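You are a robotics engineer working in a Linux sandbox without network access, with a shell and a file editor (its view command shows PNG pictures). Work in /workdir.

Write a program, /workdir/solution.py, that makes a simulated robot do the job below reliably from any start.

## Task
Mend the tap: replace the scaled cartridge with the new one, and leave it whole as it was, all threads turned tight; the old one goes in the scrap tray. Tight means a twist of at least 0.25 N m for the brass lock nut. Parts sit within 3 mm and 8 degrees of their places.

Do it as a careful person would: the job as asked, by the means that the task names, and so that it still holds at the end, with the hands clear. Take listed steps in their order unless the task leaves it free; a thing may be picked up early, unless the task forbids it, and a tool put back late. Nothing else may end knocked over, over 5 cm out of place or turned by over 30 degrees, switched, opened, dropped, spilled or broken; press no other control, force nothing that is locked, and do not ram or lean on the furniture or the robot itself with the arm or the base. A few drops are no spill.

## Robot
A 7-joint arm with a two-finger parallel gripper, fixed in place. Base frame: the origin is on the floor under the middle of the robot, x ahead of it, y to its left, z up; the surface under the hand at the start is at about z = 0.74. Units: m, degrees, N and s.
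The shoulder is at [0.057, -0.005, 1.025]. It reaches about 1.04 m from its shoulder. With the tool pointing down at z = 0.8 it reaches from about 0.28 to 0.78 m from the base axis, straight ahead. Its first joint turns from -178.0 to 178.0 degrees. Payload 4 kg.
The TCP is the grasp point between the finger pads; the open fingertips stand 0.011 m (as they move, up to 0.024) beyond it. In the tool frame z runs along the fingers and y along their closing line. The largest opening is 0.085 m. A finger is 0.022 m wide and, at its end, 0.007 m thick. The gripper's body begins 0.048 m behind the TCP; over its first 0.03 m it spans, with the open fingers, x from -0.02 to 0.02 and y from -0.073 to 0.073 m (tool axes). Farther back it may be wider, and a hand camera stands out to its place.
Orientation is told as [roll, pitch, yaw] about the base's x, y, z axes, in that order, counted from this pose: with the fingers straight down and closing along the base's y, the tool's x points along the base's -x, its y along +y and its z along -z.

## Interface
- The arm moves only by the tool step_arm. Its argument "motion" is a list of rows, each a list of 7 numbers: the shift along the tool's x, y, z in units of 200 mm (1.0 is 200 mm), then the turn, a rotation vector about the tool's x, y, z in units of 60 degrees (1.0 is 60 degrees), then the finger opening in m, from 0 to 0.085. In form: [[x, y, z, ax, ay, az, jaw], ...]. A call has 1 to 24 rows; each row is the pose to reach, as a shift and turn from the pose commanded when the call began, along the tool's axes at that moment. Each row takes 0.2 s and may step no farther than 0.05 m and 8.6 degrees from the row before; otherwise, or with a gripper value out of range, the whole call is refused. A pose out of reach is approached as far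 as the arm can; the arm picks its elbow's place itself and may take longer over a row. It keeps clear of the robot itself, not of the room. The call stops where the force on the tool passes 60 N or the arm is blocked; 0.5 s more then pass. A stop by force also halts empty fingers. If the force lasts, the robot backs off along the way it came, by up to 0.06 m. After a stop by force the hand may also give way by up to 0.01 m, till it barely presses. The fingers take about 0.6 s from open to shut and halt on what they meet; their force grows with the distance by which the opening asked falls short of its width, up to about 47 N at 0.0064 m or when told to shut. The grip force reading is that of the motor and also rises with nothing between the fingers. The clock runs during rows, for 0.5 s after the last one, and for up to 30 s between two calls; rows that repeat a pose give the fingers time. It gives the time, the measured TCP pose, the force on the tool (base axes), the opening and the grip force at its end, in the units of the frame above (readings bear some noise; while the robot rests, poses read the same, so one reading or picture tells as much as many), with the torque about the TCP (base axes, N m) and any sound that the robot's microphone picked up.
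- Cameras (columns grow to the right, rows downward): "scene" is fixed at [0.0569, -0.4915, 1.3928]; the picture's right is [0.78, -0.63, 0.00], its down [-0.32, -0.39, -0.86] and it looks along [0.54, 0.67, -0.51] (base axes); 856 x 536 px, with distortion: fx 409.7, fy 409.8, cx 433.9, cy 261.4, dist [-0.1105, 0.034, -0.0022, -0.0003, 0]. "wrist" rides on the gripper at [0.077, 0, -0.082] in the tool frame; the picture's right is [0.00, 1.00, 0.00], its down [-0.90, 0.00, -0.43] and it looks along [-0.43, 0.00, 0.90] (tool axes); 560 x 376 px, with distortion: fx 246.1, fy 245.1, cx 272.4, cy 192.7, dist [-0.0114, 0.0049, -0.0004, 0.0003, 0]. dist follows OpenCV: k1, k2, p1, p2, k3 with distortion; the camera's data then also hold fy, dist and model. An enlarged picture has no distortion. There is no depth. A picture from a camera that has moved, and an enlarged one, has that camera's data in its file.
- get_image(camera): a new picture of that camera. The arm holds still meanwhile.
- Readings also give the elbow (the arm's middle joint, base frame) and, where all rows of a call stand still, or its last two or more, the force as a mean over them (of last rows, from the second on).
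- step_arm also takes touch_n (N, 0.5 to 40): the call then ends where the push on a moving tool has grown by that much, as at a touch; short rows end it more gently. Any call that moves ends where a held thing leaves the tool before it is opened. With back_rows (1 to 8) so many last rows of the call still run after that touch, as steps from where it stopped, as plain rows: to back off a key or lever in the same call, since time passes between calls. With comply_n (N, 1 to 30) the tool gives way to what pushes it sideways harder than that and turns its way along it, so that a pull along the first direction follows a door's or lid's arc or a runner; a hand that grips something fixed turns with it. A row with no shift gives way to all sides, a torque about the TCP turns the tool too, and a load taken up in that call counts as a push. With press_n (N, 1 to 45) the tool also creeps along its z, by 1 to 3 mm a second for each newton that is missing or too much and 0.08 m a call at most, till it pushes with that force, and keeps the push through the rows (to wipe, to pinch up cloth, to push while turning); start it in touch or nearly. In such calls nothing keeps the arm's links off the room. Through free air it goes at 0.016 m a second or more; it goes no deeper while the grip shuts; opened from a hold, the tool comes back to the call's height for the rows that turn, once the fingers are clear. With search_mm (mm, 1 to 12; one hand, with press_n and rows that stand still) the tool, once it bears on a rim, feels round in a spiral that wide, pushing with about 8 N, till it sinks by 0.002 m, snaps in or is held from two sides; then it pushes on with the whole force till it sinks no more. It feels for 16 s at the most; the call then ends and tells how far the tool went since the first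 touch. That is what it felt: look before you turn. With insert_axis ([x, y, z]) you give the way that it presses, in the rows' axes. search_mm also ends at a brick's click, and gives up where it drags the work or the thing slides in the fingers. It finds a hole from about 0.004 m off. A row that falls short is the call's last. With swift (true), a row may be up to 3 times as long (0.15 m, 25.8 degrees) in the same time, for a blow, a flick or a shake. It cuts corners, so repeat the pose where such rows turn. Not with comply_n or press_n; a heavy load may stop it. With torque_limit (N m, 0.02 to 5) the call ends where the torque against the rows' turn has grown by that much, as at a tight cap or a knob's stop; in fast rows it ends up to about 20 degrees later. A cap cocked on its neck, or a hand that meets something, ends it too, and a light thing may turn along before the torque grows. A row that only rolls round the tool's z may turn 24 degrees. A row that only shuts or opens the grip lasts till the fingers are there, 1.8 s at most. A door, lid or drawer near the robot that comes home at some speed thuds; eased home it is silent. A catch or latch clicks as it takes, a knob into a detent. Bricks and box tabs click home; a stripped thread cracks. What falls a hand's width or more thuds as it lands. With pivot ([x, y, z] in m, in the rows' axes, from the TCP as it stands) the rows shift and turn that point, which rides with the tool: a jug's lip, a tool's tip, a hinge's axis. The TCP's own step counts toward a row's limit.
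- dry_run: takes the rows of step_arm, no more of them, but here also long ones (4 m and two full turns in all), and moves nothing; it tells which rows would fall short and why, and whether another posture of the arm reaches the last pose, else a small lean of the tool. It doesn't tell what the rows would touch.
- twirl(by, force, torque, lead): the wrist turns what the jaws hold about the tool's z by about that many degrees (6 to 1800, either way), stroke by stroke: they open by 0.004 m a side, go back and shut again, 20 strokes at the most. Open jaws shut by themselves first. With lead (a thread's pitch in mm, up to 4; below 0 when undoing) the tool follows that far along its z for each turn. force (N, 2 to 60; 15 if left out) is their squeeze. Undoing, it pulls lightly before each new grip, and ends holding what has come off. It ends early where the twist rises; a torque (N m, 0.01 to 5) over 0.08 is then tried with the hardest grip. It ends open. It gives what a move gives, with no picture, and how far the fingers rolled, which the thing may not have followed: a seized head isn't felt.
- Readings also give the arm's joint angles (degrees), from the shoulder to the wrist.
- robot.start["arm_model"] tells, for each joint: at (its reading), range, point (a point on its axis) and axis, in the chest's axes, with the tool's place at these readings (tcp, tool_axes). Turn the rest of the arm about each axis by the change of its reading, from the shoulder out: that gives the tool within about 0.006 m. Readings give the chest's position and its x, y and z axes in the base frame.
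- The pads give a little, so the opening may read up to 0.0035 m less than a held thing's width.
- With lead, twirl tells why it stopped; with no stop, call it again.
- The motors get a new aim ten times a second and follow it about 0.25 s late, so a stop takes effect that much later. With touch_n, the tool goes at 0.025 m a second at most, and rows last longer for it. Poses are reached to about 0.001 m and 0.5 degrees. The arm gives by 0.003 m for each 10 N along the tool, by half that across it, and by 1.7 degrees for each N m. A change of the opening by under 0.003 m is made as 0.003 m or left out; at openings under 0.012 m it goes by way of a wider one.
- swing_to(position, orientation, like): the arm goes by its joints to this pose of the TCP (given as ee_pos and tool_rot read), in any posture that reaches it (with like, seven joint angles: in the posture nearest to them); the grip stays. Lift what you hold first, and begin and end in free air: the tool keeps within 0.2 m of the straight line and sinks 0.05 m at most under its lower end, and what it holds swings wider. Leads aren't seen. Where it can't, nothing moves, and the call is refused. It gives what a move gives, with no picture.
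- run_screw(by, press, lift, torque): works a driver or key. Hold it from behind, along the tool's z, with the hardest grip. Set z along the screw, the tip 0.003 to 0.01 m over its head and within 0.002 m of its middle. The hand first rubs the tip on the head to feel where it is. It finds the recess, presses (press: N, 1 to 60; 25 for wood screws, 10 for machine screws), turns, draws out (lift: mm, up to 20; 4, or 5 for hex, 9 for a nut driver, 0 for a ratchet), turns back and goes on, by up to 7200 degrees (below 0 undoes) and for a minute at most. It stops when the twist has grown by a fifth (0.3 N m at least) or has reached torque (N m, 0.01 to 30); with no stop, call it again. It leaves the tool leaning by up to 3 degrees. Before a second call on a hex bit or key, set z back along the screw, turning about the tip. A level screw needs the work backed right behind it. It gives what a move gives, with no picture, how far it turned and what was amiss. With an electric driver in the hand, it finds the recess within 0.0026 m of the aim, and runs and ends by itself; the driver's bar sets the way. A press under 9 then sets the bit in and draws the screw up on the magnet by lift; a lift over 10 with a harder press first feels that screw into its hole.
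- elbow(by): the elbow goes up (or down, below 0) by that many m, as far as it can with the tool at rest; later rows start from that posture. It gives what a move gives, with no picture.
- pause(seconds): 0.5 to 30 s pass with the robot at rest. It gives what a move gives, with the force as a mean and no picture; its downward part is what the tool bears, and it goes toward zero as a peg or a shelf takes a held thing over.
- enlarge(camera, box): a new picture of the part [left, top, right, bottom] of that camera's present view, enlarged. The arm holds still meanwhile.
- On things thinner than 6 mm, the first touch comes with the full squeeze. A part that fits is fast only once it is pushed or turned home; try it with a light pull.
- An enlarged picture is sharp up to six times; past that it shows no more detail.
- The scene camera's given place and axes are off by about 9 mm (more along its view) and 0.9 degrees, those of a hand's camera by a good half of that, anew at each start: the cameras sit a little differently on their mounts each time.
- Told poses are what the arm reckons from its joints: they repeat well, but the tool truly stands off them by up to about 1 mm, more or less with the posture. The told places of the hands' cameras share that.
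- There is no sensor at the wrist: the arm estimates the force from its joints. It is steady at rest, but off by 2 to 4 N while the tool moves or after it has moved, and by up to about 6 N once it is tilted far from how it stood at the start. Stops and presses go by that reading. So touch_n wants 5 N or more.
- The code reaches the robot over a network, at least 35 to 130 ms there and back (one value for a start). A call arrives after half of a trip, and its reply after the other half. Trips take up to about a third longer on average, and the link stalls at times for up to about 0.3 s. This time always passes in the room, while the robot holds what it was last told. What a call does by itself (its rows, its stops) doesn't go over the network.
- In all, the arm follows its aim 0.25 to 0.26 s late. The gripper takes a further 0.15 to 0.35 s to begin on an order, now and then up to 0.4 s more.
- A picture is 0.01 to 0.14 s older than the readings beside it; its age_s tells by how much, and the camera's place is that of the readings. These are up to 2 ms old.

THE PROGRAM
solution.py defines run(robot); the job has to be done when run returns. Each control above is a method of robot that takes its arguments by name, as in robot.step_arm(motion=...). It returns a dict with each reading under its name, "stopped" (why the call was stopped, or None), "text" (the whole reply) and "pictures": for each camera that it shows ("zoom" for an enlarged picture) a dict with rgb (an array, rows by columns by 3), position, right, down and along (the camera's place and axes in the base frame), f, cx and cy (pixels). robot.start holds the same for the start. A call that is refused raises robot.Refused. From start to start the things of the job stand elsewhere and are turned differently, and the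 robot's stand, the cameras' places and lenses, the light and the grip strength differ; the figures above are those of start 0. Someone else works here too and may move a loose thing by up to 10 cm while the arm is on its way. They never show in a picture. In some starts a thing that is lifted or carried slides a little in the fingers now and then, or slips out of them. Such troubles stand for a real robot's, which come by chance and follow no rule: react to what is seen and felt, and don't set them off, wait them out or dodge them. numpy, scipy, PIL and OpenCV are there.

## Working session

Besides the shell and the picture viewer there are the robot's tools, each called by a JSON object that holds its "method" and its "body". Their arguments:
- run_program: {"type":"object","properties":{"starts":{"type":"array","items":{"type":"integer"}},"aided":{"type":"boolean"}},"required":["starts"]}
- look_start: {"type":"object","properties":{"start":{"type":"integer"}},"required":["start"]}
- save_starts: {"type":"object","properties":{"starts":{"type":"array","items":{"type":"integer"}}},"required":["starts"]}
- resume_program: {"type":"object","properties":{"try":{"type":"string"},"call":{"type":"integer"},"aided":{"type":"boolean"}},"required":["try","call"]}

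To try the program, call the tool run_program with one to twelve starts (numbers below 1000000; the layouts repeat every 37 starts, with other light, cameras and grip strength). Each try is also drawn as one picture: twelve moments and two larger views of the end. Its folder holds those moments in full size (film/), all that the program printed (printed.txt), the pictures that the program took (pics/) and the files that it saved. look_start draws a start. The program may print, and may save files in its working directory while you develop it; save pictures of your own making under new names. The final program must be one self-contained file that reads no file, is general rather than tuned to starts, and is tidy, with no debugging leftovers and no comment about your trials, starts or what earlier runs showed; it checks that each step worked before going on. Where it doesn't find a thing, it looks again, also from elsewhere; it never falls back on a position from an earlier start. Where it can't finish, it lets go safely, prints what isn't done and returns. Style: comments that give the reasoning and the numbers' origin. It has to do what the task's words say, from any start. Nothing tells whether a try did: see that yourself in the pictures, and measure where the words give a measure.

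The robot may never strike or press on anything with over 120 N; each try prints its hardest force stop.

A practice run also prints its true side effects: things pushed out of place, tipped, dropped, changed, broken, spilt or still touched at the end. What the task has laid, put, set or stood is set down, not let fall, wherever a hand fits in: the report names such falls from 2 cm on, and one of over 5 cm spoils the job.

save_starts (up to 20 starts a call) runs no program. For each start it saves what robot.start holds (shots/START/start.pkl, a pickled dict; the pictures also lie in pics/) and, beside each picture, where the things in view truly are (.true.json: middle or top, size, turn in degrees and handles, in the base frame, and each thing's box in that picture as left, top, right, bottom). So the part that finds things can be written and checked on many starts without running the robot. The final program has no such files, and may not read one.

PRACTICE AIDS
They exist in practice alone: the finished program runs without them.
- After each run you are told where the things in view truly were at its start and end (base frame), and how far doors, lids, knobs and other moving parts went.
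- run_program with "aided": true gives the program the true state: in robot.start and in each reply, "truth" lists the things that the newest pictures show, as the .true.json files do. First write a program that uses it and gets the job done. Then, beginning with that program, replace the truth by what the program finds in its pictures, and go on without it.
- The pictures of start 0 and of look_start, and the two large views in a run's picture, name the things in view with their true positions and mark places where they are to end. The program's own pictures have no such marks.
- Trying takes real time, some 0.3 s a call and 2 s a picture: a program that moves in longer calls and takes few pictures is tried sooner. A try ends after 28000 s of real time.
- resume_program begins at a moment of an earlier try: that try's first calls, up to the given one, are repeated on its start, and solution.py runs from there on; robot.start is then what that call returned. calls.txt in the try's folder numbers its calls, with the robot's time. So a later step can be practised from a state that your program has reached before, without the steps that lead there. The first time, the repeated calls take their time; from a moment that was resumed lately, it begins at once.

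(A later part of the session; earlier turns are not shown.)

```bash
cd /workdir; cat src/h_bench.py
```

```text
# ---------------------------------------------------------------------------------------------------- the bench

class Bench:
    """Knows where everything is, looks for it, and moves the hand clear of it."""

    def __init__(self, robot):
        self.robot, self.arm, self.camera = robot, Arm(robot), Camera(robot.start)
        self.latest = View(robot.start["pictures"]["wrist"], self.camera, robot.start["opening"])
        self.colours = Colours(self.latest)
        self.tap = self.tray = self.leaflet = self.inland = None
        self.places = {}  # the poses of the parts that are neither held nor lost
        self.held = self.handle = self.in_hand = None  # the held part's name and handle, and its pose in the tool's frame
        self.missing = None  # the part that was found neither on the bench nor on the tap
        self.unfit = []  # places where something was in the way of setting a part down
        self.stations, self.at_start = [], []

    # ------------------------------------------------------------------ moving

    def things(self):
        fixed = [(TAP, self.tap), (TRAY, self.tray), (LEAFLET, self.leaflet)]
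        return [thing for thing in fixed if thing[1] is not None] + [(PARTS[n].shape, pose) for n, pose in self.places.items()]

    def room(self, tool, opening, laden=True):
        """The least gap between the hand with its load and the things. Fingertips may come 10 mm nearer to the bench."""
        points = moved(tool, hand_points(opening))
        if self.held and laden:
            points = np.concatenate([points, moved(tool @ self.in_hand, PARTS[self.held].shape.filling)])
        return min([points[:, 2].min() - BENCH + 0.01] + [shape.gap(pose, points).min() for shape, pose in self.things()])

    def raised(self, tool, height):
        """The pose at that z or above, drawn in or out as far as the arm's joints demand."""
        tool = shifted(tool, max(0.0, height - tool[2, 3]) * UP)
        inward = np.r_[-0.002 * unit(self.arm.bearing(tool[:3, 3])), 0]
        for _ in range(150):
            overreach = self.arm.overreach(tool)
            if not overreach:
                break
            tool = shifted(tool, overreach * inward)
        return tool

    def fits(self, tool, opening, gap=0.004):
        """Whether the hand can come down to this pose, 40 degrees off the last joint's ends."""
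        return (40 <= self.arm.twist(tool) <= 320 and not self.arm.overreach(tool)
                and self.room(tool, opening, laden=False) > gap and moved(tool, hand_points(opening))[:, 2].min() > BENCH + MM
                and all(self.room(self.raised(tool, tool[2, 3] + rise), opening, laden=False) > gap for rise in (0.02, 0.05, 0.1))
                and (tilt_of(tool) < 20 or self.arm.reaches(tool)))

    def go(self, **options):
        """Runs the collected rows. Tells whether they ended at the touch or torque asked for; any other stop is a setback."""
        stopped = self.arm.run(**options)
        if stopped and "left the tool" in stopped:
            # Bare fingers that leave what they pressed on are stopped in the same words.
            stopped = (self.arm.wait(2).run() or stopped) if self.held else self.arm.resume().run(**options)
        if self.held and self.arm.reading["opening"] < 0.005:
            name, self.held = self.held, None
            raise Setback(f"the {name} slipped out of the fingers")
        if stopped and not (options and "asked" in stopped) and "search_mm" not in options:
            raise Setback(stopped)
        return bool(stopped)

    def travel(self, goal, jaw=None):
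        """Goes to a pose by the lowest way that clears everything by 12 mm, so that a load is never high up."""
        arm, start = self.arm, self.arm.pose()
        opening = self.handle.width if self.held else max(arm.jaw, jaw or 0.0)
        for height in np.arange(min(start[2, 3], goal[2, 3]), BENCH + 0.44, 0.015):
            up, down = self.raised(start, height), self.raised(goal, height)
            change = arm.state(down) - arm.state(up)
            count = 3 + int(max(np.linalg.norm(change[:3]) / 0.015, np.abs(change[3:]).sum() / 8))
            states = np.linspace(arm.state(up), arm.state(down), count)[1:-1]
            way = [self.raised(frame(state[:3], *state[3:]), height) for state in states]
            if all(self.room(tool, opening) > 0.012 for tool in way):
                break
        pace = {"step": 0.035, "turn": 12.0} if self.held else {"step": 0.065, "turn": 18.0}
        if up[2, 3] > start[2, 3] + MM:
            arm.to(up, **pace).wait(1)
        for tool in way[3::4] + [down]:
            arm.to(tool, jaw=jaw, **pace)
        if down[2, 3] > goal[2, 3] + MM:
            arm.wait(1).to(goal, **pace)
        arm.wait(2)
        self.go()

    # ------------------------------------------------------------------ looking

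    def look(self):
        return View(self.robot.get_image(camera="wrist")["pictures"]["wrist"], self.camera, self.arm.reading["opening"])

    def zoom(self, point, size):
        """An enlarged picture that is 'size' metres high at this point."""
        wide = self.latest
        wide.told = tool_frame(self.arm.reading) @ self.camera.in_tool
        whole = np.array(wide.rgb.shape[1::-1], float)
        half = whole / 2 * min(1.0, wide.focal[1] * size / np.linalg.norm(point - wide.eye()) / whole[1])
        middle = np.clip(wide.project(point), half, whole - half)
        reply = self.robot.enlarge(camera="wrist", box=[int(v) for v in np.r_[middle - half, middle + half]])
        return View(reply["pictures"]["zoom"], self.camera, self.arm.reading["opening"])

    def hover(self, xy, heights, yaw=None, back=0.0):
        """Brings the camera over a place, at the first of these heights where the hand has room. It looks toward the
        fingers and sees only 40 mm the other way, so for a long thing it has to stand back."""
        outward = self.arm.bearing(xy) + 180
        opening = self.handle.width if self.held else 0.085
        yaws = [outward] if yaw is None else [yaw, yaw + 180, outward]
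        for height, pitch, turned in itertools.product(heights, (0, 15, 30, 45), yaws):
            tool = frame((0, 0, 0), turned, pitch)
            tool = shifted(tool, at(xy, height) - moved(tool, self.camera.in_tool[:3, 3] + (back, 0, 0)))
            if self.room(tool, opening) > 0.012 and self.fits(tool, opening, 0.01):
                self.travel(tool, None if self.held else 0.085)
                return True
        return False

    def station(self, bearing, pitch, twist=180):
        """From 0.4 m up and 0.5 m out, a picture covers a metre of the bench, and the hand passes over the leaflet."""
        return frame(at(self.arm.shoulder[:2] + 0.49 * unit(bearing), 0.4), bearing + twist, pitch)

    def view_from(self, station):
        arm = self.arm
        self.travel(station, None if self.held else 0.085)
        if not self.held and abs(wrap(arm.reading["joint angles"][0] - arm.bearing(arm.pos))) > 45:
            with contextlib.suppress(self.robot.Refused):
                arm.unwind(station)
        return self.look()

    def spot_tap(self, view):
        """The tap's rough pose, from its dark plate and then its outline, of which 0.3 matches in a wide picture."""
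        for cells in self.colours.patches(view, "dark", 2500, 0.02)[:3]:
            poses = [frame(at(cells.mean(axis=0), 0), yaw) for yaw in range(0, 360, 10)]
            pose, share, length = best_fit(view, WHOLE_TAP, [poses], 0.07, 0.004, 3)
            if share > 0.26 and length > 900:
                return pose
        return None

    def spot_tray(self, views):
        """Notes the tray's pose if one of the views shows it, and tells whether one did."""
        found = []
        for view in views:
            for cells in self.colours.patches(view, "red", 4000, 0.02)[:2]:
                poses = [frame(at(cells.mean(axis=0), 0), yaw) for yaw in range(0, 180, 6)]
                pose, share, length = best_fit(view, TRAY, [poses], 0.04, 0.003, 3)
                if pose is not None and len(cells) > 1500:
                    found.append((share * length, pose))
        if found:
            self.tray = max(found, key=lambda f: f[0])[1]
        return bool(found)

    def map_bench(self, views):
        """Notes how far each place lies from the bench's edges, and where the leaflet stands."""
        grid = Grid(self.tap[:3, 3], 0.7, 0.004)
        votes, paper = np.zeros((2, grid.size, grid.size), int)
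        for view in views:
            masks = self.colours.masks(view)
            beside = 1 - cv2.dilate(view.covered(WHOLE_TAP, self.tap), disc(11))
            votes += 3 * view.flat(masks["wood"] * beside, grid) - view.flat(view.clear() * beside, grid).astype(int)
            paper |= cv2.morphologyEx(view.flat(masks["paper"] * beside, grid), cv2.MORPH_OPEN, disc(5))
        # Closing by 0.2 m fills in stains and things.
        top = cv2.morphologyEx(cv2.medianBlur((votes > 0).astype(np.uint8), 7), cv2.MORPH_CLOSE, disc(51))
        self.inland = grid, cv2.distanceTransform(top, cv2.DIST_L2, 5) * grid.cell
        local = moved(np.linalg.inv(self.tap), np.dstack([grid.xy, np.zeros_like(paper)]))
        behind = cv2.morphologyEx((paper * (local[..., 0] < -0.05)).astype(np.uint8), cv2.MORPH_CLOSE, disc(9))
        sheets = [c for c in grid.blobs(behind, 8000) if np.linalg.norm(c - self.tap[:2, 3], axis=1).min() < 0.4]
        if sheets:
            # The lower edge stands on the bench, so all views agree on it: it is the longest side that faces forward.
            hull = sheets[0][ConvexHull(sheets[0]).vertices]
            facing = [(np.linalg.norm(b - a), heading(b - a) - 90) for a, b in zip(hull, np.roll(hull, -1, axis=0))]
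            front = heading(self.tap[:, 0])
            yaw = max(facing, key=lambda f: f[0] * (abs(wrap(f[1] - front)) < 40))[1]
            ahead, aside = sheets[0] @ unit(yaw), sheets[0] @ unit(yaw + 90)
            ends = aside[ahead > ahead.max() - 0.02]
            # Where only a part of the edge was seen, its end nearer to the tap is the sure one.
            near, far = sorted((ends.min(), ends.max()), key=lambda end: abs(end - self.tap[:2, 3] @ unit(yaw + 90)))
            self.leaflet = frame(at(ahead.max() * unit(yaw) + (near + 0.21 * np.sign(far - near)) * unit(yaw + 90), 0), yaw)

    def survey(self):
        arm = self.arm
        bearing, side = arm.bearing(arm.pos), 90 if arm.twist(arm.pose()) < 180 else 270
        views = [View(self.robot.start["pictures"]["wrist"], self.camera, arm.jaw), self.view_from(self.station(bearing, 0, side))]
        self.tap = self.spot_tap(views[1])
        self.tap = self.spot_tap(views[0]) if self.tap is None else self.tap
        for turn in (0, 40, -40, 80, -80):
            if self.tap is None:
                self.tap = self.spot_tap(self.view_from(self.station(bearing + turn, 18)))
        if self.tap is None:
            raise Setback("the tap is nowhere to be seen")
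        self.places = {name: self.seat(name) for name in ("lever", "shroud", "nut", OLD)}
        middle = arm.bearing(self.tap[:3, 3])
        side = 22 if wrap(arm.bearing(arm.pos) - middle) > 0 else -22
        self.stations = [self.station(middle + side, 15), self.station(middle, 28), self.station(middle - side, 15)]
        self.at_start = [self.view_from(station) for station in self.stations]
        if not self.hover(self.tap[:2, 3], (0.35, 0.39), heading(self.tap[:, 0])):
            raise Setback("the camera can't get over the tap")
        self.stations.append(arm.pose())
        self.at_start.append(self.look())
        views += self.at_start
        for view in views:
            self.camera.add(view, self.colours.masks(view)["wood"])
        self.camera.solve()
        close = self.zoom(moved(self.tap, (0.01, 0, 0.03)), 0.22)
        tap, share, _ = best_fit(close, WHOLE_TAP, [[self.tap @ frame(yaw=turn) for turn in (-3, 0, 3)]], 0.03)
        if share < 0.3:
            raise Setback("the tap doesn't look as it should")
        self.move_tap(tap)
        self.map_bench(views)
        self.spot_tray(self.at_start)
        leads = self.blue_leads(self.at_start)
        if leads:
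            self.places[NEW] = frame(at(leads[0], 0))

    def seat(self, name):
        return self.tap @ frame(PARTS[name].seat * UP)

    def on_tap(self, name):
        return name in self.places and np.linalg.norm(self.places[name][:3, 3] - self.seat(name)[:3, 3]) < 0.01

    def loose(self):
        """The parts that lie on the bench, the tray apart."""
        return [name for name, pose in self.places.items() if not self.on_tap(name) and self.level(pose[:2, 3]) != TRAY_FLOOR]

    def move_tap(self, pose):
        mounted = [name for name in PARTS if self.on_tap(name)]
        self.tap = pose
        self.places.update({name: self.seat(name) for name in mounted})

    def level(self, xy):
        """The height of what a part would lie on at this place."""
        for pose, half, height in ((self.tray, (0.062, 0.047), TRAY_FLOOR), (self.tap, (0.05, 0.055), DECK)):
            if pose is not None and (np.abs(moved(np.linalg.inv(pose), at(xy, 0))[:2]) < half).all():
                return height
        return 0.0

    def blue_leads(self, views):
        """Where the new cartridge may be, nearest to the tap first. The blue marks on lever and hose are too small to count."""
        patches = [cells for view in views for cells in self.colours.patches(view, "blue", 300, 0.025)]
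        leads = self.distinct([cells.mean(axis=0) for cells in sorted(patches, key=len, reverse=True) if len(cells) < 1500])
        return sorted(leads, key=lambda xy: np.linalg.norm(xy - self.tap[:2, 3]))

    def change_leads(self, views):
        """Where the bench looks other than it did from the same stations at the start, apart from known things."""
        grid, patches = Grid(self.tap[:3, 3], 0.7, 0.002), []
        for now, then in zip(views, self.at_start):
            known = np.max([now.covered(shape, pose) for shape, pose in self.things() + [(WHOLE_TAP, self.tap)]], axis=0)
            valid = now.flat(now.clear() * (1 - cv2.dilate(known, disc(7))), grid, 0.0) * then.flat(then.clear(), grid, 0.0)
            valid = cv2.erode(valid, disc(5)) * (self.inland[1][self.inland[0].cells(grid.xy)].T > 0) > 0
            change = now.flat(tints(now.rgb), grid) - then.flat(tints(then.rgb), grid)
            change = np.abs(change - np.median(change[valid], axis=0)) @ [1.0, 1.0, 0.6]
            mask = cv2.morphologyEx(((change > 0.25) & valid).astype(np.uint8), cv2.MORPH_CLOSE, disc(7))
            # The change lies on the bench in this map; a part's middle is 15 mm above it.
            patches += [(len(cells), now.on_level(now.project(at(cells.mean(axis=0), 0)), 0.015)[0])
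                        for cells in grid.blobs(cv2.morphologyEx(mask, cv2.MORPH_OPEN, disc(3)), 300)]
        return self.distinct([xy for _, xy in sorted(patches, key=lambda p: -p[0])])

    def distinct(self, leads):
        kept = []
        for xy in leads:
            on_bench = np.linalg.norm(xy - self.arm.shoulder[:2]) < 0.95 and self.inland[1][self.inland[0].cells(xy)] > 0.012
            if on_bench and all(np.linalg.norm(xy - other) > 0.04 for other in kept):
                kept.append(xy)
        return kept

    def rest_poses(self, name, rest, xy):
        """The poses, all the way round, in which the part lies like this with its middle at this place."""
        shape, on_end, poses = PARTS[name].shape, name != "lever" and rest.pitch % 180 == 0, []
        for yaw in [0] if name in ROUND and on_end else range(0, 360, 6 if name == "lever" else 10):
            pose = frame((0, 0, 0), yaw, rest.pitch, rest.roll)
            middle = 0.0 if on_end else shape.middle(pose)[:2]
            poses.append(shape.resting(shifted(pose, at(xy - middle, 0)), self.level(xy) - rest.sunk))
        return poses

    def examine(self, name, xy, unsure, yaw=None):
        """Looks closely for a part whose middle is within 'unsure' of a place. If it is there, notes its pose and
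        gives the picture."""
        part, (size, back) = PARTS[name], (0.13, 0.04) if name == "lever" else (0.065, 0.0)
        view = pose = None
        for reach in (unsure, 0.03):
            if not self.hover(xy, (0.22, 0.26, 0.3, 0.35), yaw, back):
                break
            view = self.zoom(at(xy, 0.02), 2 * reach + size)
            pose, share, _ = best_fit(view, part.shape, [self.rest_poses(name, rest, xy) for rest in part.rests], reach)
            # In plain view a part matches by 0.45 or more, other things by up to 0.4. One that isn't on the tap either
            # may be partly hidden, and then less will do.
            if share < (0.3 if name == self.missing else 0.42):
                return None
            middle = part.shape.middle(pose)
            masks, inside = self.colours.masks(view), view.covered(part.shape, pose) > 0
            blue, brass = masks["blue"][inside].mean() > 0.25, masks["brass"][inside].mean() > 0.1
            others = [PARTS[other].shape.gap(place, middle[None])[0] for other, place in self.places.items() if other != name]
            # Glare bleaches brass, so that colour only settles a doubtful match.
            if blue != (name == NEW) or (share < 0.6 and brass != (name == "nut")) or min(others, default=1.0) < 0.003:
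                return None
            if name == "nut" and 30 < tilt_of(pose) < 150:
                # Which face of a nut on its side is the open one shows only from along its axis.
                yaw, back = heading(pose[:, 2]), 0.11
            elif np.linalg.norm(middle[:2] - xy) < 0.022 or jammed(name, pose):
                break
            xy = middle[:2]
        if view:
            self.places[name] = pose
        return view

    def find(self, name):
        """Finds a loose part: where it was left, or else anywhere on the bench. Gives the picture, or None."""
        if name in self.places:
            pose = self.places[name]
            lever = name == "lever"
            view = self.examine(name, moved(pose, (0.037 * lever, 0, 0.01))[:2], 0.03, heading(pose[:, 0]) if lever else None)
            if view:
                return view
            del self.places[name]
        views = [self.view_from(station) for station in self.stations]
        self.spot_tray(views)
        for xy in (self.blue_leads(views) if name == NEW else self.change_leads(views))[:6]:
            view = self.examine(name, xy, 0.05)
            if view:
                return view
        return None
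```

```bash
cd /workdir; sed -n 1,300p src/i_job.py
```

```text
# ---------------------------------------------------------------------------------------------------- handling parts

class Hands(Bench):
    """Picks parts up, turns them the right way up and sets them down."""

    SPARE = 0.018  # the fingers open 9 mm wider than a part on each side

    def grip(self, name, handle, pose):
        """Shuts the fingers, and checks by their opening that they hold the part."""
        opening = self.arm.jaw
        self.arm.to(jaw=0.0).wait(1)
        self.go()
        if abs(self.arm.reading["opening"] - handle.width) > 0.0035:
            self.arm.to(jaw=opening).wait(1)
            self.go()
            raise Setback(f"the fingers didn't find the {name}")
        self.held, self.handle, self.missing = name, handle, None
        self.take_as(np.linalg.inv(tool_frame(self.arm.reading)) @ pose)
        self.places.pop(name, None)

    def handle_point(self):
        return np.array([self.handle.x, 0, self.handle.low + 0.011])

    def take_as(self, in_hand):
        """The fingers centre the handle between them, whatever a picture says."""
        self.in_hand = shifted(in_hand, (0, -moved(in_hand, self.handle_point())[1], 0))

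    def release(self, pose, spare=SPARE):
        self.places[self.held], self.held = pose, None
        self.arm.to(jaw=self.handle.span + spare).wait(1)
        self.go()

    def rise(self, by, step=0.02):
        self.arm.to(self.raised(self.arm.pose(), self.arm.pos[2] + by), step=step)
        self.go()

    def reach_down(self, tool):
        """The last of the way to a grasp, by touch."""
        self.arm.to(tool, step=0.01).wait(1)
        if self.go(touch_n=7):
            raise Setback("the fingers met something on the way down")

    def regard(self):
        """Looks how the held part lies in the fingers. It can only slide along the pads and swing between them."""
        shape, tool = PARTS[self.held].shape, tool_frame(self.arm.reading)
        pivot = frame((0.011 - reach_of_tips(self.handle.width)) * UP)
        was = moved(tool @ self.in_hand, self.handle_point())
        view = self.zoom(was, 0.1)
        best = (0.0, self.in_hand)
        # Nut and shroud hang by their middles and hardly swing; seen from their open side, their tilt can't be told.
        free = [0, 1, 2] if self.held in ROUND and abs(self.lean()) > 60 else [0, 1, 2, 4]
        for swings in ([0], range(-120, 121, 12)):
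            for swing, slide in itertools.product(swings, (0.0, 0.005, 0.01, -0.005)):
                pose = frame(-slide * UP) @ tool @ pivot @ frame(pitch=swing) @ np.linalg.inv(pivot) @ self.in_hand
                pose = refine([view], shape, pose, free, tool[:3, :3])
                share, length = match([view], shape, pose)
                # A shift along the line of sight hardly shows, so each cm of it has to earn 0.05.
                score = share * min(1.0, length / 150) - 5 * np.linalg.norm(moved(pose, self.handle_point()) - was)
                best = max(best, (score, np.linalg.inv(tool) @ pose), key=lambda b: b[0])
            if best[0] > 0.38 or self.held in ROUND:
                break
        change = np.linalg.inv(self.in_hand) @ best[1]
        self.note(view, best, change)
        # The picture tells the place across its line of sight to 1 mm and the tilt to 2 degrees, and the depth less well.
        # The grasp was surer than that, so only a clear change counts.
        sight = (was - view.eye()) / np.linalg.norm(was - view.eye())
        drift = np.linalg.norm(np.cross(moved(tool @ best[1], self.handle_point()) - was, sight))
        if best[0] > 0.25 and (drift > 0.002 or tilt_of(change) > 4):
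            self.take_as(best[1])

    def lean(self):
        """By how much the held part's axis is pitched in the tool's frame."""
        return heading((self.in_hand[2, 2], self.in_hand[0, 2]))

    def spots(self):
        """Free places in front of the tap, where the arm is at ease: those with 0.11 m round them first, nearest first."""
        middle = self.arm.bearing(self.tap[:3, 3])
        places = np.array([self.arm.shoulder[:2] + r * unit(middle + a) for r in np.arange(0.38, 0.6, 0.025) for a in range(-54, 55, 3)])
        free = self.inland[1][self.inland[0].cells(places)]
        for shape, pose in self.things():
            outline = moved(pose, shape.filling)[:, :2]
            free = np.minimum(free, np.linalg.norm(places[:, None] - outline, axis=2).min(axis=1))
        for xy in self.unfit:
            free = np.minimum(free, np.linalg.norm(places - xy, axis=1))
        order = np.argsort(np.linalg.norm(places - self.tap[:2, 3], axis=1) + 10 * np.maximum(0.11 - free, 0))
        return places[order][:40]

    def placings(self, spots, pitches, twists, roll=0.0):
        """Yields the tool poses that have room and set the held part on one of the spots, each with its spot."""
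        name, shape = self.held, PARTS[self.held].shape
        for pitch, xy, twist in itertools.product(pitches, spots, twists):
            pose = frame((0, 0, 0), self.arm.bearing(xy) + twist, pitch, roll) @ self.in_hand
            middle = shape.middle(pose)[:2]
            if name == "lever" and pose[2, 0] < -0.35:
                # It lands on its tip, which will be 60 mm from its middle once it lies flat.
                middle = shape.lowest(pose)[:2] - 0.06 * unit(heading(pose[:, 1]) - 90)
            tool = shape.resting(shifted(pose, at(xy - middle, 0)), self.level(xy)) @ np.linalg.inv(self.in_hand)
            # If the fingertips reach lower than the part, they touch first and it drops the last few mm.
            tool = shifted(tool, np.clip(BENCH + 0.002 - moved(tool, hand_points(self.handle.width))[:, 2].min(), 0, 0.008) * UP)
            if self.room(tool, self.handle.width) > 0.004 and self.fits(tool, self.handle.span + (0.004 if roll else self.SPARE)):
                yield tool, xy

    def handy(self, tool, xy):
        """Whether the held part, once set down like this, can be taken again by a grasp that gets on with it."""
        name, pose = self.held, tool @ self.in_hand
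        if tilt_of(pose) < (105 if name == "lever" else 50):
            yaw = heading(pose[:, 1]) - 90
            pose = frame(at(xy - 0.037 * (name == "lever") * unit(yaw), 0), yaw)
        self.places[name] = pose
        found = any(gains and self.fits(tool, handle.span + self.SPARE, 0.008) for handle, tool, gains in self.grasps(name, pose))
        del self.places[name]
        return found

    def touch_down(self, tool):
        """Lowers the held part till it bears, and checks that this is where it should."""
        self.travel(self.raised(tool, tool[2, 3] + 0.035))
        self.arm.to(shifted(tool, 0.012 * UP), step=0.015).to(shifted(tool, -0.015 * UP), step=0.005)
        if not self.go(touch_n=6) or self.arm.here()[2] > tool[2, 3] + 0.014:
            self.unfit.append(tool[:2, 3])
            self.rise(0.03)
            raise Setback(f"the {self.held} didn't come to rest where it should")
        return tool_frame(self.arm.reading) @ self.in_hand

    def roll_flat(self, pose):
        """With the lever's tip on the bench, the hub goes down in an arc about it and swings between the pads."""
        tool, tip, pivot = self.arm.pose(), LEVER.lowest(pose), (0.011 - reach_of_tips(self.handle.width)) * UP
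        angle, (yaw, pitch, _) = tilt_of(pose) - 20, self.arm.angles
        for share in np.linspace(0, 1, 3 + int(angle / 5)):
            swing = frame(tip)
            swing[:3, :3] = Rotation.from_rotvec(-share * angle * pose[:3, 1], degrees=True).as_matrix()
            swing = swing @ frame(-tip)
            upright = frame((0, 0, 0), yaw, pitch * (1 - share))
            # 2 mm deeper gives the tip about 4 N to grip the bench with.
            self.arm.to(shifted(upright, moved(swing @ tool, pivot) - moved(upright, pivot) - 0.002 * UP))
        self.go()
        return swing @ pose

    def park(self):
        """Sets the held part down on a free place, as near to upright as the hand can lean: 40 degrees toward
        the camera or 62 away from it. A nut that is upside down goes on its side first."""
        name, part, handle, lean, roll = self.held, PARTS[self.held], self.handle, self.lean(), 0.0
        usual = 180 if name == "lever" else self.arm.twist(self.arm.pose())
        twists = sorted(range(60, 301, 30), key=lambda twist: abs(twist - usual))
        if handle is FACES:
            # From its side the lever tips onto its foot at 31 degrees.
            pitches, roll = [0], 45 * np.sign(self.in_hand[1, 2])
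        elif name == "lever":
            # It turns over by way of its tip, which grips the bench only if the lever stands on it within 10 degrees.
            # If the hand can't lean that far, it is set down as it lay, where a better grasp has room.
            sense = np.sign(self.in_hand[1, 1])
            droop = (sense * lean + 90) % 360 - 90
            pitches = [np.clip(-sense * droop, -low, high) for low, high in ((50, 70), (40, 60), (30, 45))]
            pitches = [p for p in pitches if droop + sense * p < (100 if handle is HUB else 40)]
            pitches = pitches or [wrap(180 - lean)]
        else:
            wanted = [(wrap(side * rest.pitch - lean), 2 if rest.pitch else part.tipping) for rest in part.rests[:3] for side in (1, -1)]
            pitches = list(dict.fromkeys([np.clip(p, -40, 62) for p, slack in wanted if -40 - slack < p < 62 + slack] + [0]))
        tool = None
        for placing in itertools.islice(self.placings(self.spots(), pitches, twists, roll), 80):
            if self.handy(*placing):
                tool = placing[0]
                break
            tool = placing[0] if tool is None else tool
        if tool is None:
            raise Setback(f"there is no room to set the {name} down")
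        pose = self.touch_down(tool)
        if handle is HUB and pose[2, 0] < -0.35:
            pose = self.roll_flat(pose)
        if roll:
            self.release(pose, 0.004)
            self.arm.to(moved(self.arm.pose(), 0.04 * UP), step=0.01)
        else:
            self.release(pose)
        self.rise(0.05)

    def grasps(self, name, pose):
        """The ways to take a loose part, the best first, as (handle, tool, gains). A grasp gains if the part can be
        seated with it or turned toward upright; the others only serve to move it into the open."""
        part, outward = PARTS[name], self.arm.bearing(pose[:3, 3]) + 180
        upright, aside = tilt_of(pose) < 30, name == "lever" and abs(pose[2, 1]) > 0.7
        if name == "lever" or 30 < tilt_of(pose) < 150:
            line = pose[:3, 2 if aside else 1] if name == "lever" else np.cross(UP, pose[:3, 2])
            yaws = [heading(line) - 90, heading(line) + 90]
        else:
            yaws = [outward + turn for turn in sorted(range(-135, 136, 15), key=abs)]
        ways = []
        for (order, handle), yaw in itertools.product(enumerate([FACES] if aside else part.handles), yaws):
            lean = heading((pose[2, 2], pose[:2, 2] @ unit(yaw)))
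            plain = [(lean if upright else 0) + more for more in (0, 15, 30, 45, -20, 60)]
            # A part that has to be turned over is taken with the hand leaning one way, to be set down leaning the other.
            sense = pose[:2, 1] @ unit(yaw + 90) if name == "lever" else lean * (abs(lean) < 150)
            turns = not (upright or aside or name == OLD or handle.x or jammed(name, pose))
            righting = [p for p in (55, -35, 50, -30, 60, -40) if turns and p * sense >= 0]
            for rank, pitch in enumerate(righting + plain):
                tool = grasp(handle, pose, yaw, pitch)
                gains = rank < len(righting) or name == OLD or aside or self.at_seat(name, handle, np.linalg.inv(tool) @ pose) is not None
                ways.append(((not gains, rank + 3 * order), handle, tool, gains))
        return [way[1:] for way in sorted(ways, key=lambda way: way[0])]

    def at_seat(self, name, handle, in_hand):
        """The tool's pose that seats a part held like this, or None if the hand would be askew or out of its range."""
        if handle is not PARTS[name].handles[0] or tilt_of(in_hand) > 4 or abs(in_hand[0, 3]) > 0.004:
            return None
        tool = self.seat(name) @ np.linalg.inv(in_hand)
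        if name in ROUND:
            twist = 325 if name == "nut" else 180
            spin = self.arm.bearing(self.tap[:3, 3]) + twist - heading(tool[:, 0])
            return self.seat(name) @ frame(yaw=spin) @ np.linalg.inv(in_hand)
        return tool if 42 < self.arm.twist(tool) < 318 else None

    def way_to(self, name):
        """The best grasp that has room, as (handle, tool, spare), or None. Where it is tight, the fingers open less wide."""
        ways = itertools.product(((self.SPARE, 0.006), (0.008, 0.002)), self.grasps(name, self.places[name]))
        return next(((handle, tool, spare) for (spare, gap), (handle, tool, _) in ways if self.fits(tool, handle.span + spare, gap)), None)

    def make_room(self, name):
        """Moves away a part that lies close to this one."""
        for other in self.loose():
            near = other != name and np.linalg.norm(self.places[other][:3, 3] - self.places[name][:3, 3]) < 0.14
            view = near and self.find(other)
            if view and self.way_to(other):
                self.pick(other, view)
                return self.park()
        return None

    def pick(self, name, view):
        """Takes up a part that the view has just shown."""
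        shape, pose, way = PARTS[name].shape, self.places[name], self.way_to(name)
        if way is None:
            self.make_room(name)
            raise Setback(f"the hand had no room to take the {name}")
        handle, tool, spare = way
        self.travel(self.above(tool, moved(pose, shape.corners)[:, 2].max() + 0.012), handle.span + spare)
        # A second look from here tells whether it is still there, and from another side where exactly.
        close = self.zoom(moved(pose, (handle.x, 0, 0.02)), 0.11)
        now = refine([view, close], shape, pose, LEVEL, reaches=(2, 1.2, 0.8, 0.6))
        share = match([close], shape, now)[0]
        if name in ROUND and 30 < tilt_of(pose) < 150 or jammed(name, pose):
            # It may have rolled on since.
            now, share, _ = best_fit(close, shape, [[pose]], 0.035)
        self.note(close, (share,), np.linalg.inv(pose) @ now)
        if share < 0.22:
            self.missing = None
            raise Setback(f"the {name} is no longer where it was")
        turn = heading((now @ np.linalg.inv(pose))[:, 0]) if name == "lever" else 0.0
        yaw, pitch, _ = self.arm.state(tool)[3:]
        self.arm.to(self.arm.pos + (now - pose)[:3, 3])
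        self.reach_down(grasp(handle, now, yaw + turn, pitch))
        self.grip(name, handle, now)
        if jammed(name, now):
            # The pinch makes it spring up onto the bench, at a new tilt.
            poses = [frame((0, 0, 0), yaw, tilt) for tilt in range(0, 360, 10)]
            poses = [shape.resting(shifted(each, shape.middle(now) - shape.middle(each))) for each in poses]
            now = best_fit(self.zoom(shape.middle(poses[0]), 0.1), shape, [poses], 0.012, tries=12)[0]
            self.take_as(np.linalg.inv(tool_frame(self.arm.reading)) @ now)
        self.rise(0.03)
        self.regard()

    def above(self, tool, z):
        """The pose, raised till the fingertips are at that z."""
        return self.raised(tool, tool[2, 3] + z - moved(tool, hand_points(0.05))[:, 2].min())


# ---------------------------------------------------------------------------------------------------- the job

class Job(Hands):
    """The steps of the repair. Each one starts from whatever state an earlier attempt has left."""

    def strain(self, sign, limit, done):
        """Pulls (1) or pushes (-1) ever harder, up to a limit in N, till done() says so. The arm is a spring of
        2 N/mm or less upward, and stiffer across, where it is eased by 0.12 mm for each N that it feels."""
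        arm = self.arm
        for _ in range(10):
            force = arm.force()
            missing = limit + sign * force[2]
            if missing < 2:
                return False
            arm.to(arm.pos + np.r_[force[:2] * 0.12 * MM, sign * np.clip(missing / 2.2, 2, 11) * MM], step=0.004).wait(2)
            self.go()
            if done():
                return True
        return False

    def grip_on_tap(self, name, twist):
        """Grips a part on the tap. The fingers draw the hand to the tap's axis, which corrects its place along their line."""
        arm, handle, seat = self.arm, PARTS[name].handles[0], self.seat(name)
        yaw = heading(seat[:, 0]) if name == "lever" else arm.bearing(seat[:3, 3]) + twist
        tool = grasp(handle, seat, yaw, 0)
        # Far out the shoulder has little to spare: at 0.69 m it pulls with 14 N, where a push fit may need 25. Leaning
        # the hand toward the base takes weight off it; 3 degrees for each cm beyond 0.56 m keeps the pull above that.
        lean = min(40.0, 300 * (np.linalg.norm(seat[:2, 3] - arm.shoulder[:2]) - 0.56))
        if name in ("lever", "shroud") and lean > 0:
            tool = grasp(handle, seat, yaw if name == "lever" else arm.bearing(seat[:3, 3]) + 180, lean)
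        self.travel(self.above(tool, seat[2, 3] + PARTS[name].shape.corners[:, 2].max() + 0.016), handle.span + self.SPARE)
        self.reach_down(tool)
        try:
            self.grip(name, handle, seat)
        except Setback:
            self.places.pop(name, None)
            self.missing = name
```

```bash
cd /workdir; sed -n 300,600p src/i_job.py
```

```text
            self.missing = name
            raise
        self.centre()

    def centre(self):
        line = np.r_[unit(self.arm.angles[0] + 90), 0]
        shift = 0.7 * line * (line @ (self.arm.here() - self.tap[:3, 3]))
        self.move_tap(shifted(self.tap, shift))
        self.arm.to(self.over_tap(self.arm.pos[2]))

    def over_tap(self, z):
        """The TCP's place at this z that has the held part on the tap's axis."""
        offset = self.arm.pose()[:3, :3] @ moved(self.in_hand, self.handle_point())
        return np.r_[self.tap[:2, 3] - offset[:2], z]

    def regrip_nut(self, twist, turned):
        """Lets go of the nut, turns back to this twist and grips again; 'turned' is how far it is from tight."""
        arm = self.arm
        pose = shifted(self.seat("nut"), np.clip(turned, 0, THREAD) / 360 * PITCH * UP)
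        arm.to(np.r_[self.tap[:2, 3], arm.here()[2]])
        self.release(pose)
        arm.to(grasp(self.handle, pose, arm.bearing(arm.pos) + twist, 0), turn=22.0).wait(1)
        self.go()
        self.grip("nut", self.handle, pose)
        self.centre()

    def unscrew(self):
        """Strokes of 290 degrees under a pull of about 7 N, till the nut follows the pull."""
        arm = self.arm
        for stroke in range(1, 7):
            low = arm.here()[2]
            arm.to(np.r_[self.tap[:2, 3], low + 0.004]).to(yaw=arm.bearing(arm.pos) + 325, turn=22.0)
            self.go()
            if arm.here()[2] > low + 0.003:
                arm.to(np.r_[self.tap[:2, 3], low + 0.009], step=0.003).wait(1)
                self.go()
                if arm.here()[2] > low + 0.007:
                    return True
            self.regrip_nut(35, 290 * stroke)
        return False

    def screw(self):
        """Strokes under a light push till the twist rises. Tells whether that came at the thread's end and stayed."""
        arm, turned = self.arm, 0.0
        while turned < THREAD + 450:
            start = arm.angles[0]
            end = arm.bearing(arm.pos) + 35
            arm.to(np.r_[self.tap[:2, 3], arm.here()[2] - 0.003])
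            self.go()
            # Fast rows overshoot a stop, so the last of the thread is taken slowly.
            arm.to(yaw=np.clip(start - (THREAD - 70 - turned), end, start), turn=22.0).to(yaw=end, turn=5.0)
            stopped = self.go(torque_limit=TIGHT)
            turned += start - arm.angles[0]
            if stopped:
                # A true stop comes again at once; the reading's noise does not.
                start = arm.angles[0]
                arm.to(yaw=start - 12, turn=1.5).wait(1)
                if self.go(torque_limit=TIGHT):
                    return turned > THREAD - 120
                turned += 12
            self.regrip_nut(325, THREAD - turned)
        return False

    def lift_off(self, name):
        """Frees a part from the tap and lifts it clear."""
        arm = self.arm
        self.grip_on_tap(name, 35 if name == "nut" else 90)
        low = arm.here()[2]
        if not (self.unscrew() if name == "nut" else self.strain(1, 45, lambda: arm.here()[2] > low + 0.008)):
            arm.to(self.over_tap(arm.here()[2]))
            self.release(self.seat(name))
            raise Setback(f"the {name} doesn't come off")
        self.lift_clear()

    def lift_clear(self):
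        arm, part = self.arm, PARTS[self.held]
        foot = (tool_frame(arm.reading) @ self.in_hand)[2, 3]
        arm.to(self.over_tap(arm.here()[2] + max(0.0, BENCH + part.entry + 0.008 - foot)), step=0.01).wait(1)
        self.go()
        self.regard()

    def locate(self, name):
        """Gives a picture of a loose part. One that isn't on the bench may have fallen back onto the tap."""
        if self.on_tap(name):
            return None
        view = self.find(name)
        if not view:
            self.places[name] = self.seat(name)
        return view

    def take_off(self, name):
        if not self.locate(name):
            self.lift_off(name)
            self.park()
        self.stand_up()

    def stand_up(self):
        """A round part that lies on its side may roll away, so none is left lying."""
        for name in ("shroud", "nut", NEW):
            for _ in range(6):
                if name in self.places and tilt_of(self.places[name]) < 30:
                    break
                view = self.find(name)
                if not view:
                    raise Setback(f"the {name} is nowhere to be seen")
                if tilt_of(self.places[name]) > 30:
                    self.pick(name, view)
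                    self.park()

    def scrap(self):
        """Puts the old cartridge into the tray, and looks that it is in."""
        view = self.locate(OLD)
        if view and self.in_tray():
            return
        if view:
            self.pick(OLD, view)
        else:
            self.lift_off(OLD)
        if not self.see_tray():
            raise Setback("the scrap tray is nowhere to be seen")
        spots = [moved(self.tray, (x, y, 0))[:2] for x, y in ((0, 0), (0.03, 0), (-0.03, 0), (0, 0.015), (0, -0.015))]
        flat = min((wrap(rest - self.lean()) for rest in (0, 90, -90)), key=abs)
        twists = sorted(range(60, 301, 30), key=lambda t: abs(t - 180))
        # For a far tray the hand leans; up to 30 degrees the cartridge drops back onto its foot.
        tool, _ = next(self.placings(spots, [flat + more for more in (0, 8, 16, 24, 32)], twists), (None, None))
        if tool is None:
            raise Setback("the hand can't reach into the tray")
        self.release(self.touch_down(tool))
        self.rise(0.05)
        if not (self.find(OLD) and self.in_tray()):
            raise Setback("the old cartridge isn't in the tray")

    def see_tray(self):
        if self.tray is not None:
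            near = self.tray[:2, 3] - 0.03 * unit(self.arm.bearing(self.tray[:3, 3]))
            if self.hover(near, (0.27, 0.31, 0.35)) and self.spot_tray([self.look()]):
                return True
        return any(self.spot_tray([self.view_from(station)]) for station in self.stations)

    def in_tray(self):
        """Checked against a new picture, since someone may have moved the tray."""
        self.spot_tray([self.look()])
        return all(self.level(moved(self.places[OLD], height * UP)[:2]) == TRAY_FLOOR for height in (0.0, 0.06))

    def lower_onto_tap(self, name, tool):
        """Lowers the part by touch. On a rim it feels round for the hole, and then turns a little for key or square."""
        arm = self.arm

        def high():
            # The nut stays on top of its thread, and the push fits stop up to 4 mm above their seats.
            return arm.here()[2] - tool[2, 3] > (0.0075 if name == "nut" else 0.0055)

        arm.to(shifted(tool, -0.004 * UP), step=0.005)
        self.go(touch_n=7)
        if high():
            arm.wait(3)
            self.go(press_n=10, search_mm=3)
            arm.sync()
        if high() and name in (NEW, "lever"):
            yaw = arm.angles[0]
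            for turn in (6, -6):
                if high():
                    arm.to(arm.here() - 0.005 * UP).to(yaw=yaw + turn, turn=2.0).to(yaw=yaw, turn=3.0)
                    arm.to(np.r_[arm.pos[:2], tool[2, 3] - 0.003], step=0.005)
                    self.go(touch_n=7)
        if high():
            self.lift_clear()
            raise Setback(f"the {name} doesn't go on")

    def press_home(self, name):
        """Smooth pads slide at 25 N, so the fingertips press from above. Tells whether the part is home."""
        arm = self.arm
        # Shut fingers meet the hub or the stem; 30 mm apart they meet the shroud beside its hole.
        opening, top, limit = {"lever": (0.0, 0.026, 50), "shroud": (0.03, 0.0324, 50), NEW: (0.0, 0.0705, 15)}[name]
        tool = frame(moved(self.seat(name), (top + reach_of_tips(opening)) * UP), arm.angles[0])
        arm.to(shifted(tool, 0.014 * UP), step=0.015).wait(1)
        self.go()
        arm.to(jaw=opening).wait(1)
        self.go()
        arm.to(shifted(tool, -0.004 * UP), step=0.004)
        touched = self.go(touch_n=6)
        snapped = "snap" in arm.heard or (touched and self.strain(-1, limit, lambda: "snap" in arm.heard))
        arm.to(np.r_[self.tap[:2, 3], arm.here()[2] - 0.002], step=0.01).wait(1)
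        self.go()
        excess = arm.here()[2] - tool[2, 3]
        self.note(None, (name, 'press', snapped, excess), None)
        arm.to(shifted(tool, 0.02 * UP), step=0.015)
        self.go()
        return touched and abs(excess) < 0.0028 and (snapped or name == NEW or self.holds_fast(name))

    def holds_fast(self, name):
        """A light pull of about 6 N, which a part that is only stuck on follows."""
        arm = self.arm
        self.grip_on_tap(name, 180)
        low = arm.here()[2]
        loose = self.strain(1, 7, lambda: arm.here()[2] > low + 0.0015)
        arm.to(self.over_tap(low), step=0.004)
        self.release(self.seat(name))
        return not loose

    def bring(self, name):
        """Brings a part over the tap, square in the fingers, and gives the tool's pose that will seat it."""
        part = PARTS[name]
        for _ in range(7):
            view = self.locate(name)
            if view:
                self.pick(name, view)
            else:
                self.lift_off(name)
            tool = self.at_seat(name, self.handle, self.in_hand) if view else None
            if tool is not None:
                self.travel(self.raised(tool, tool[2, 3] + part.entry - part.seat + 0.013))
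                self.regard()
                tool = self.at_seat(name, self.handle, self.in_hand)
            if tool is not None:
                return tool
            self.park()
        raise Setback(f"the {name} can't be brought square into the fingers")

    def put_on(self, name):
        arm, part, tool = self.arm, PARTS[name], self.bring(name)
        # Nut and shroud pass the stem with 8 mm to spare, so they need to feel only from the neck down.
        arm.to(shifted(tool, (0.034 if name in ROUND else part.entry - part.seat + 0.004) * UP), step=0.01).wait(2)
        self.go()
        self.lower_onto_tap(name, tool)
        done = self.screw() if name == "nut" else "snap" in arm.heard
        self.release(self.seat(name))
        if name != "nut":
            done = self.press_home(name) or done
        self.rise(0.03)
        if not done:
            raise Setback(f"the {name} isn't home")

    def inspect(self):
        """Clears the hand away and checks from above that the lever sits as it did."""
        self.travel(self.stations[-1], 0.085)
        view = self.zoom(moved(self.seat("lever"), (0.035, 0, 0.02)), 0.15)
        pose = refine([view], LEVER, self.seat("lever"), LEVEL)
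        off = np.linalg.inv(self.seat("lever")) @ pose
        self.note(view, match([view], LEVER, pose), off)
        if match([view], LEVER, pose)[0] < 0.25 or np.linalg.norm(off[:3, 3]) > 0.003 or abs(heading(off[:, 0])) > 6:
            raise Setback("the lever doesn't sit as it did")

    def recover(self):
        """Brings the hand back to free air, empty, and looks whether the loose parts are still where they were."""
        arm = self.arm
        arm.queue = []
        arm.sync()
        if self.held and np.linalg.norm((tool_frame(arm.reading) @ self.in_hand - self.seat(self.held))[:3, 3]) < 0.008:
            self.release(self.seat(self.held))
        self.rise(0.03 if self.held else 0.05)
        if self.held:
            self.regard()
            self.park()
        for name in self.loose() if self.inland else []:
            self.find(name)

    def succeeds(self, step, *names):
        try:
            step(*names)
        except (Setback, self.robot.Refused) as setback:
            print(f"Setback: {setback}.")
            return False
        return True

    def attempt(self, step, *names):
        for _ in range(8):
            if self.succeeds(step, *names):
                return True
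            any(self.succeeds(self.recover) for _ in range(3))
        return False

    def note(self, view, score, change):
        pass

    def mend(self):
        steps = [("find the tap", self.survey)]
        steps += [(f"take the {name} off", self.take_off, name) for name in ("lever", "shroud", "nut")]
        steps += [("put the old cartridge in the tray", self.scrap)]
        steps += [(f"put the {name} on", self.put_on, name) for name in (NEW, "nut", "shroud", "lever")]
        steps += [("check the tap", self.inspect)]
        for index, (_, *step) in enumerate(steps):
            if not self.attempt(*step):
                print("Not done: " + "; ".join(left[0] for left in steps[index:]) + ".")
                return
        print("The tap is mended, and the old cartridge is in the tray.")
```

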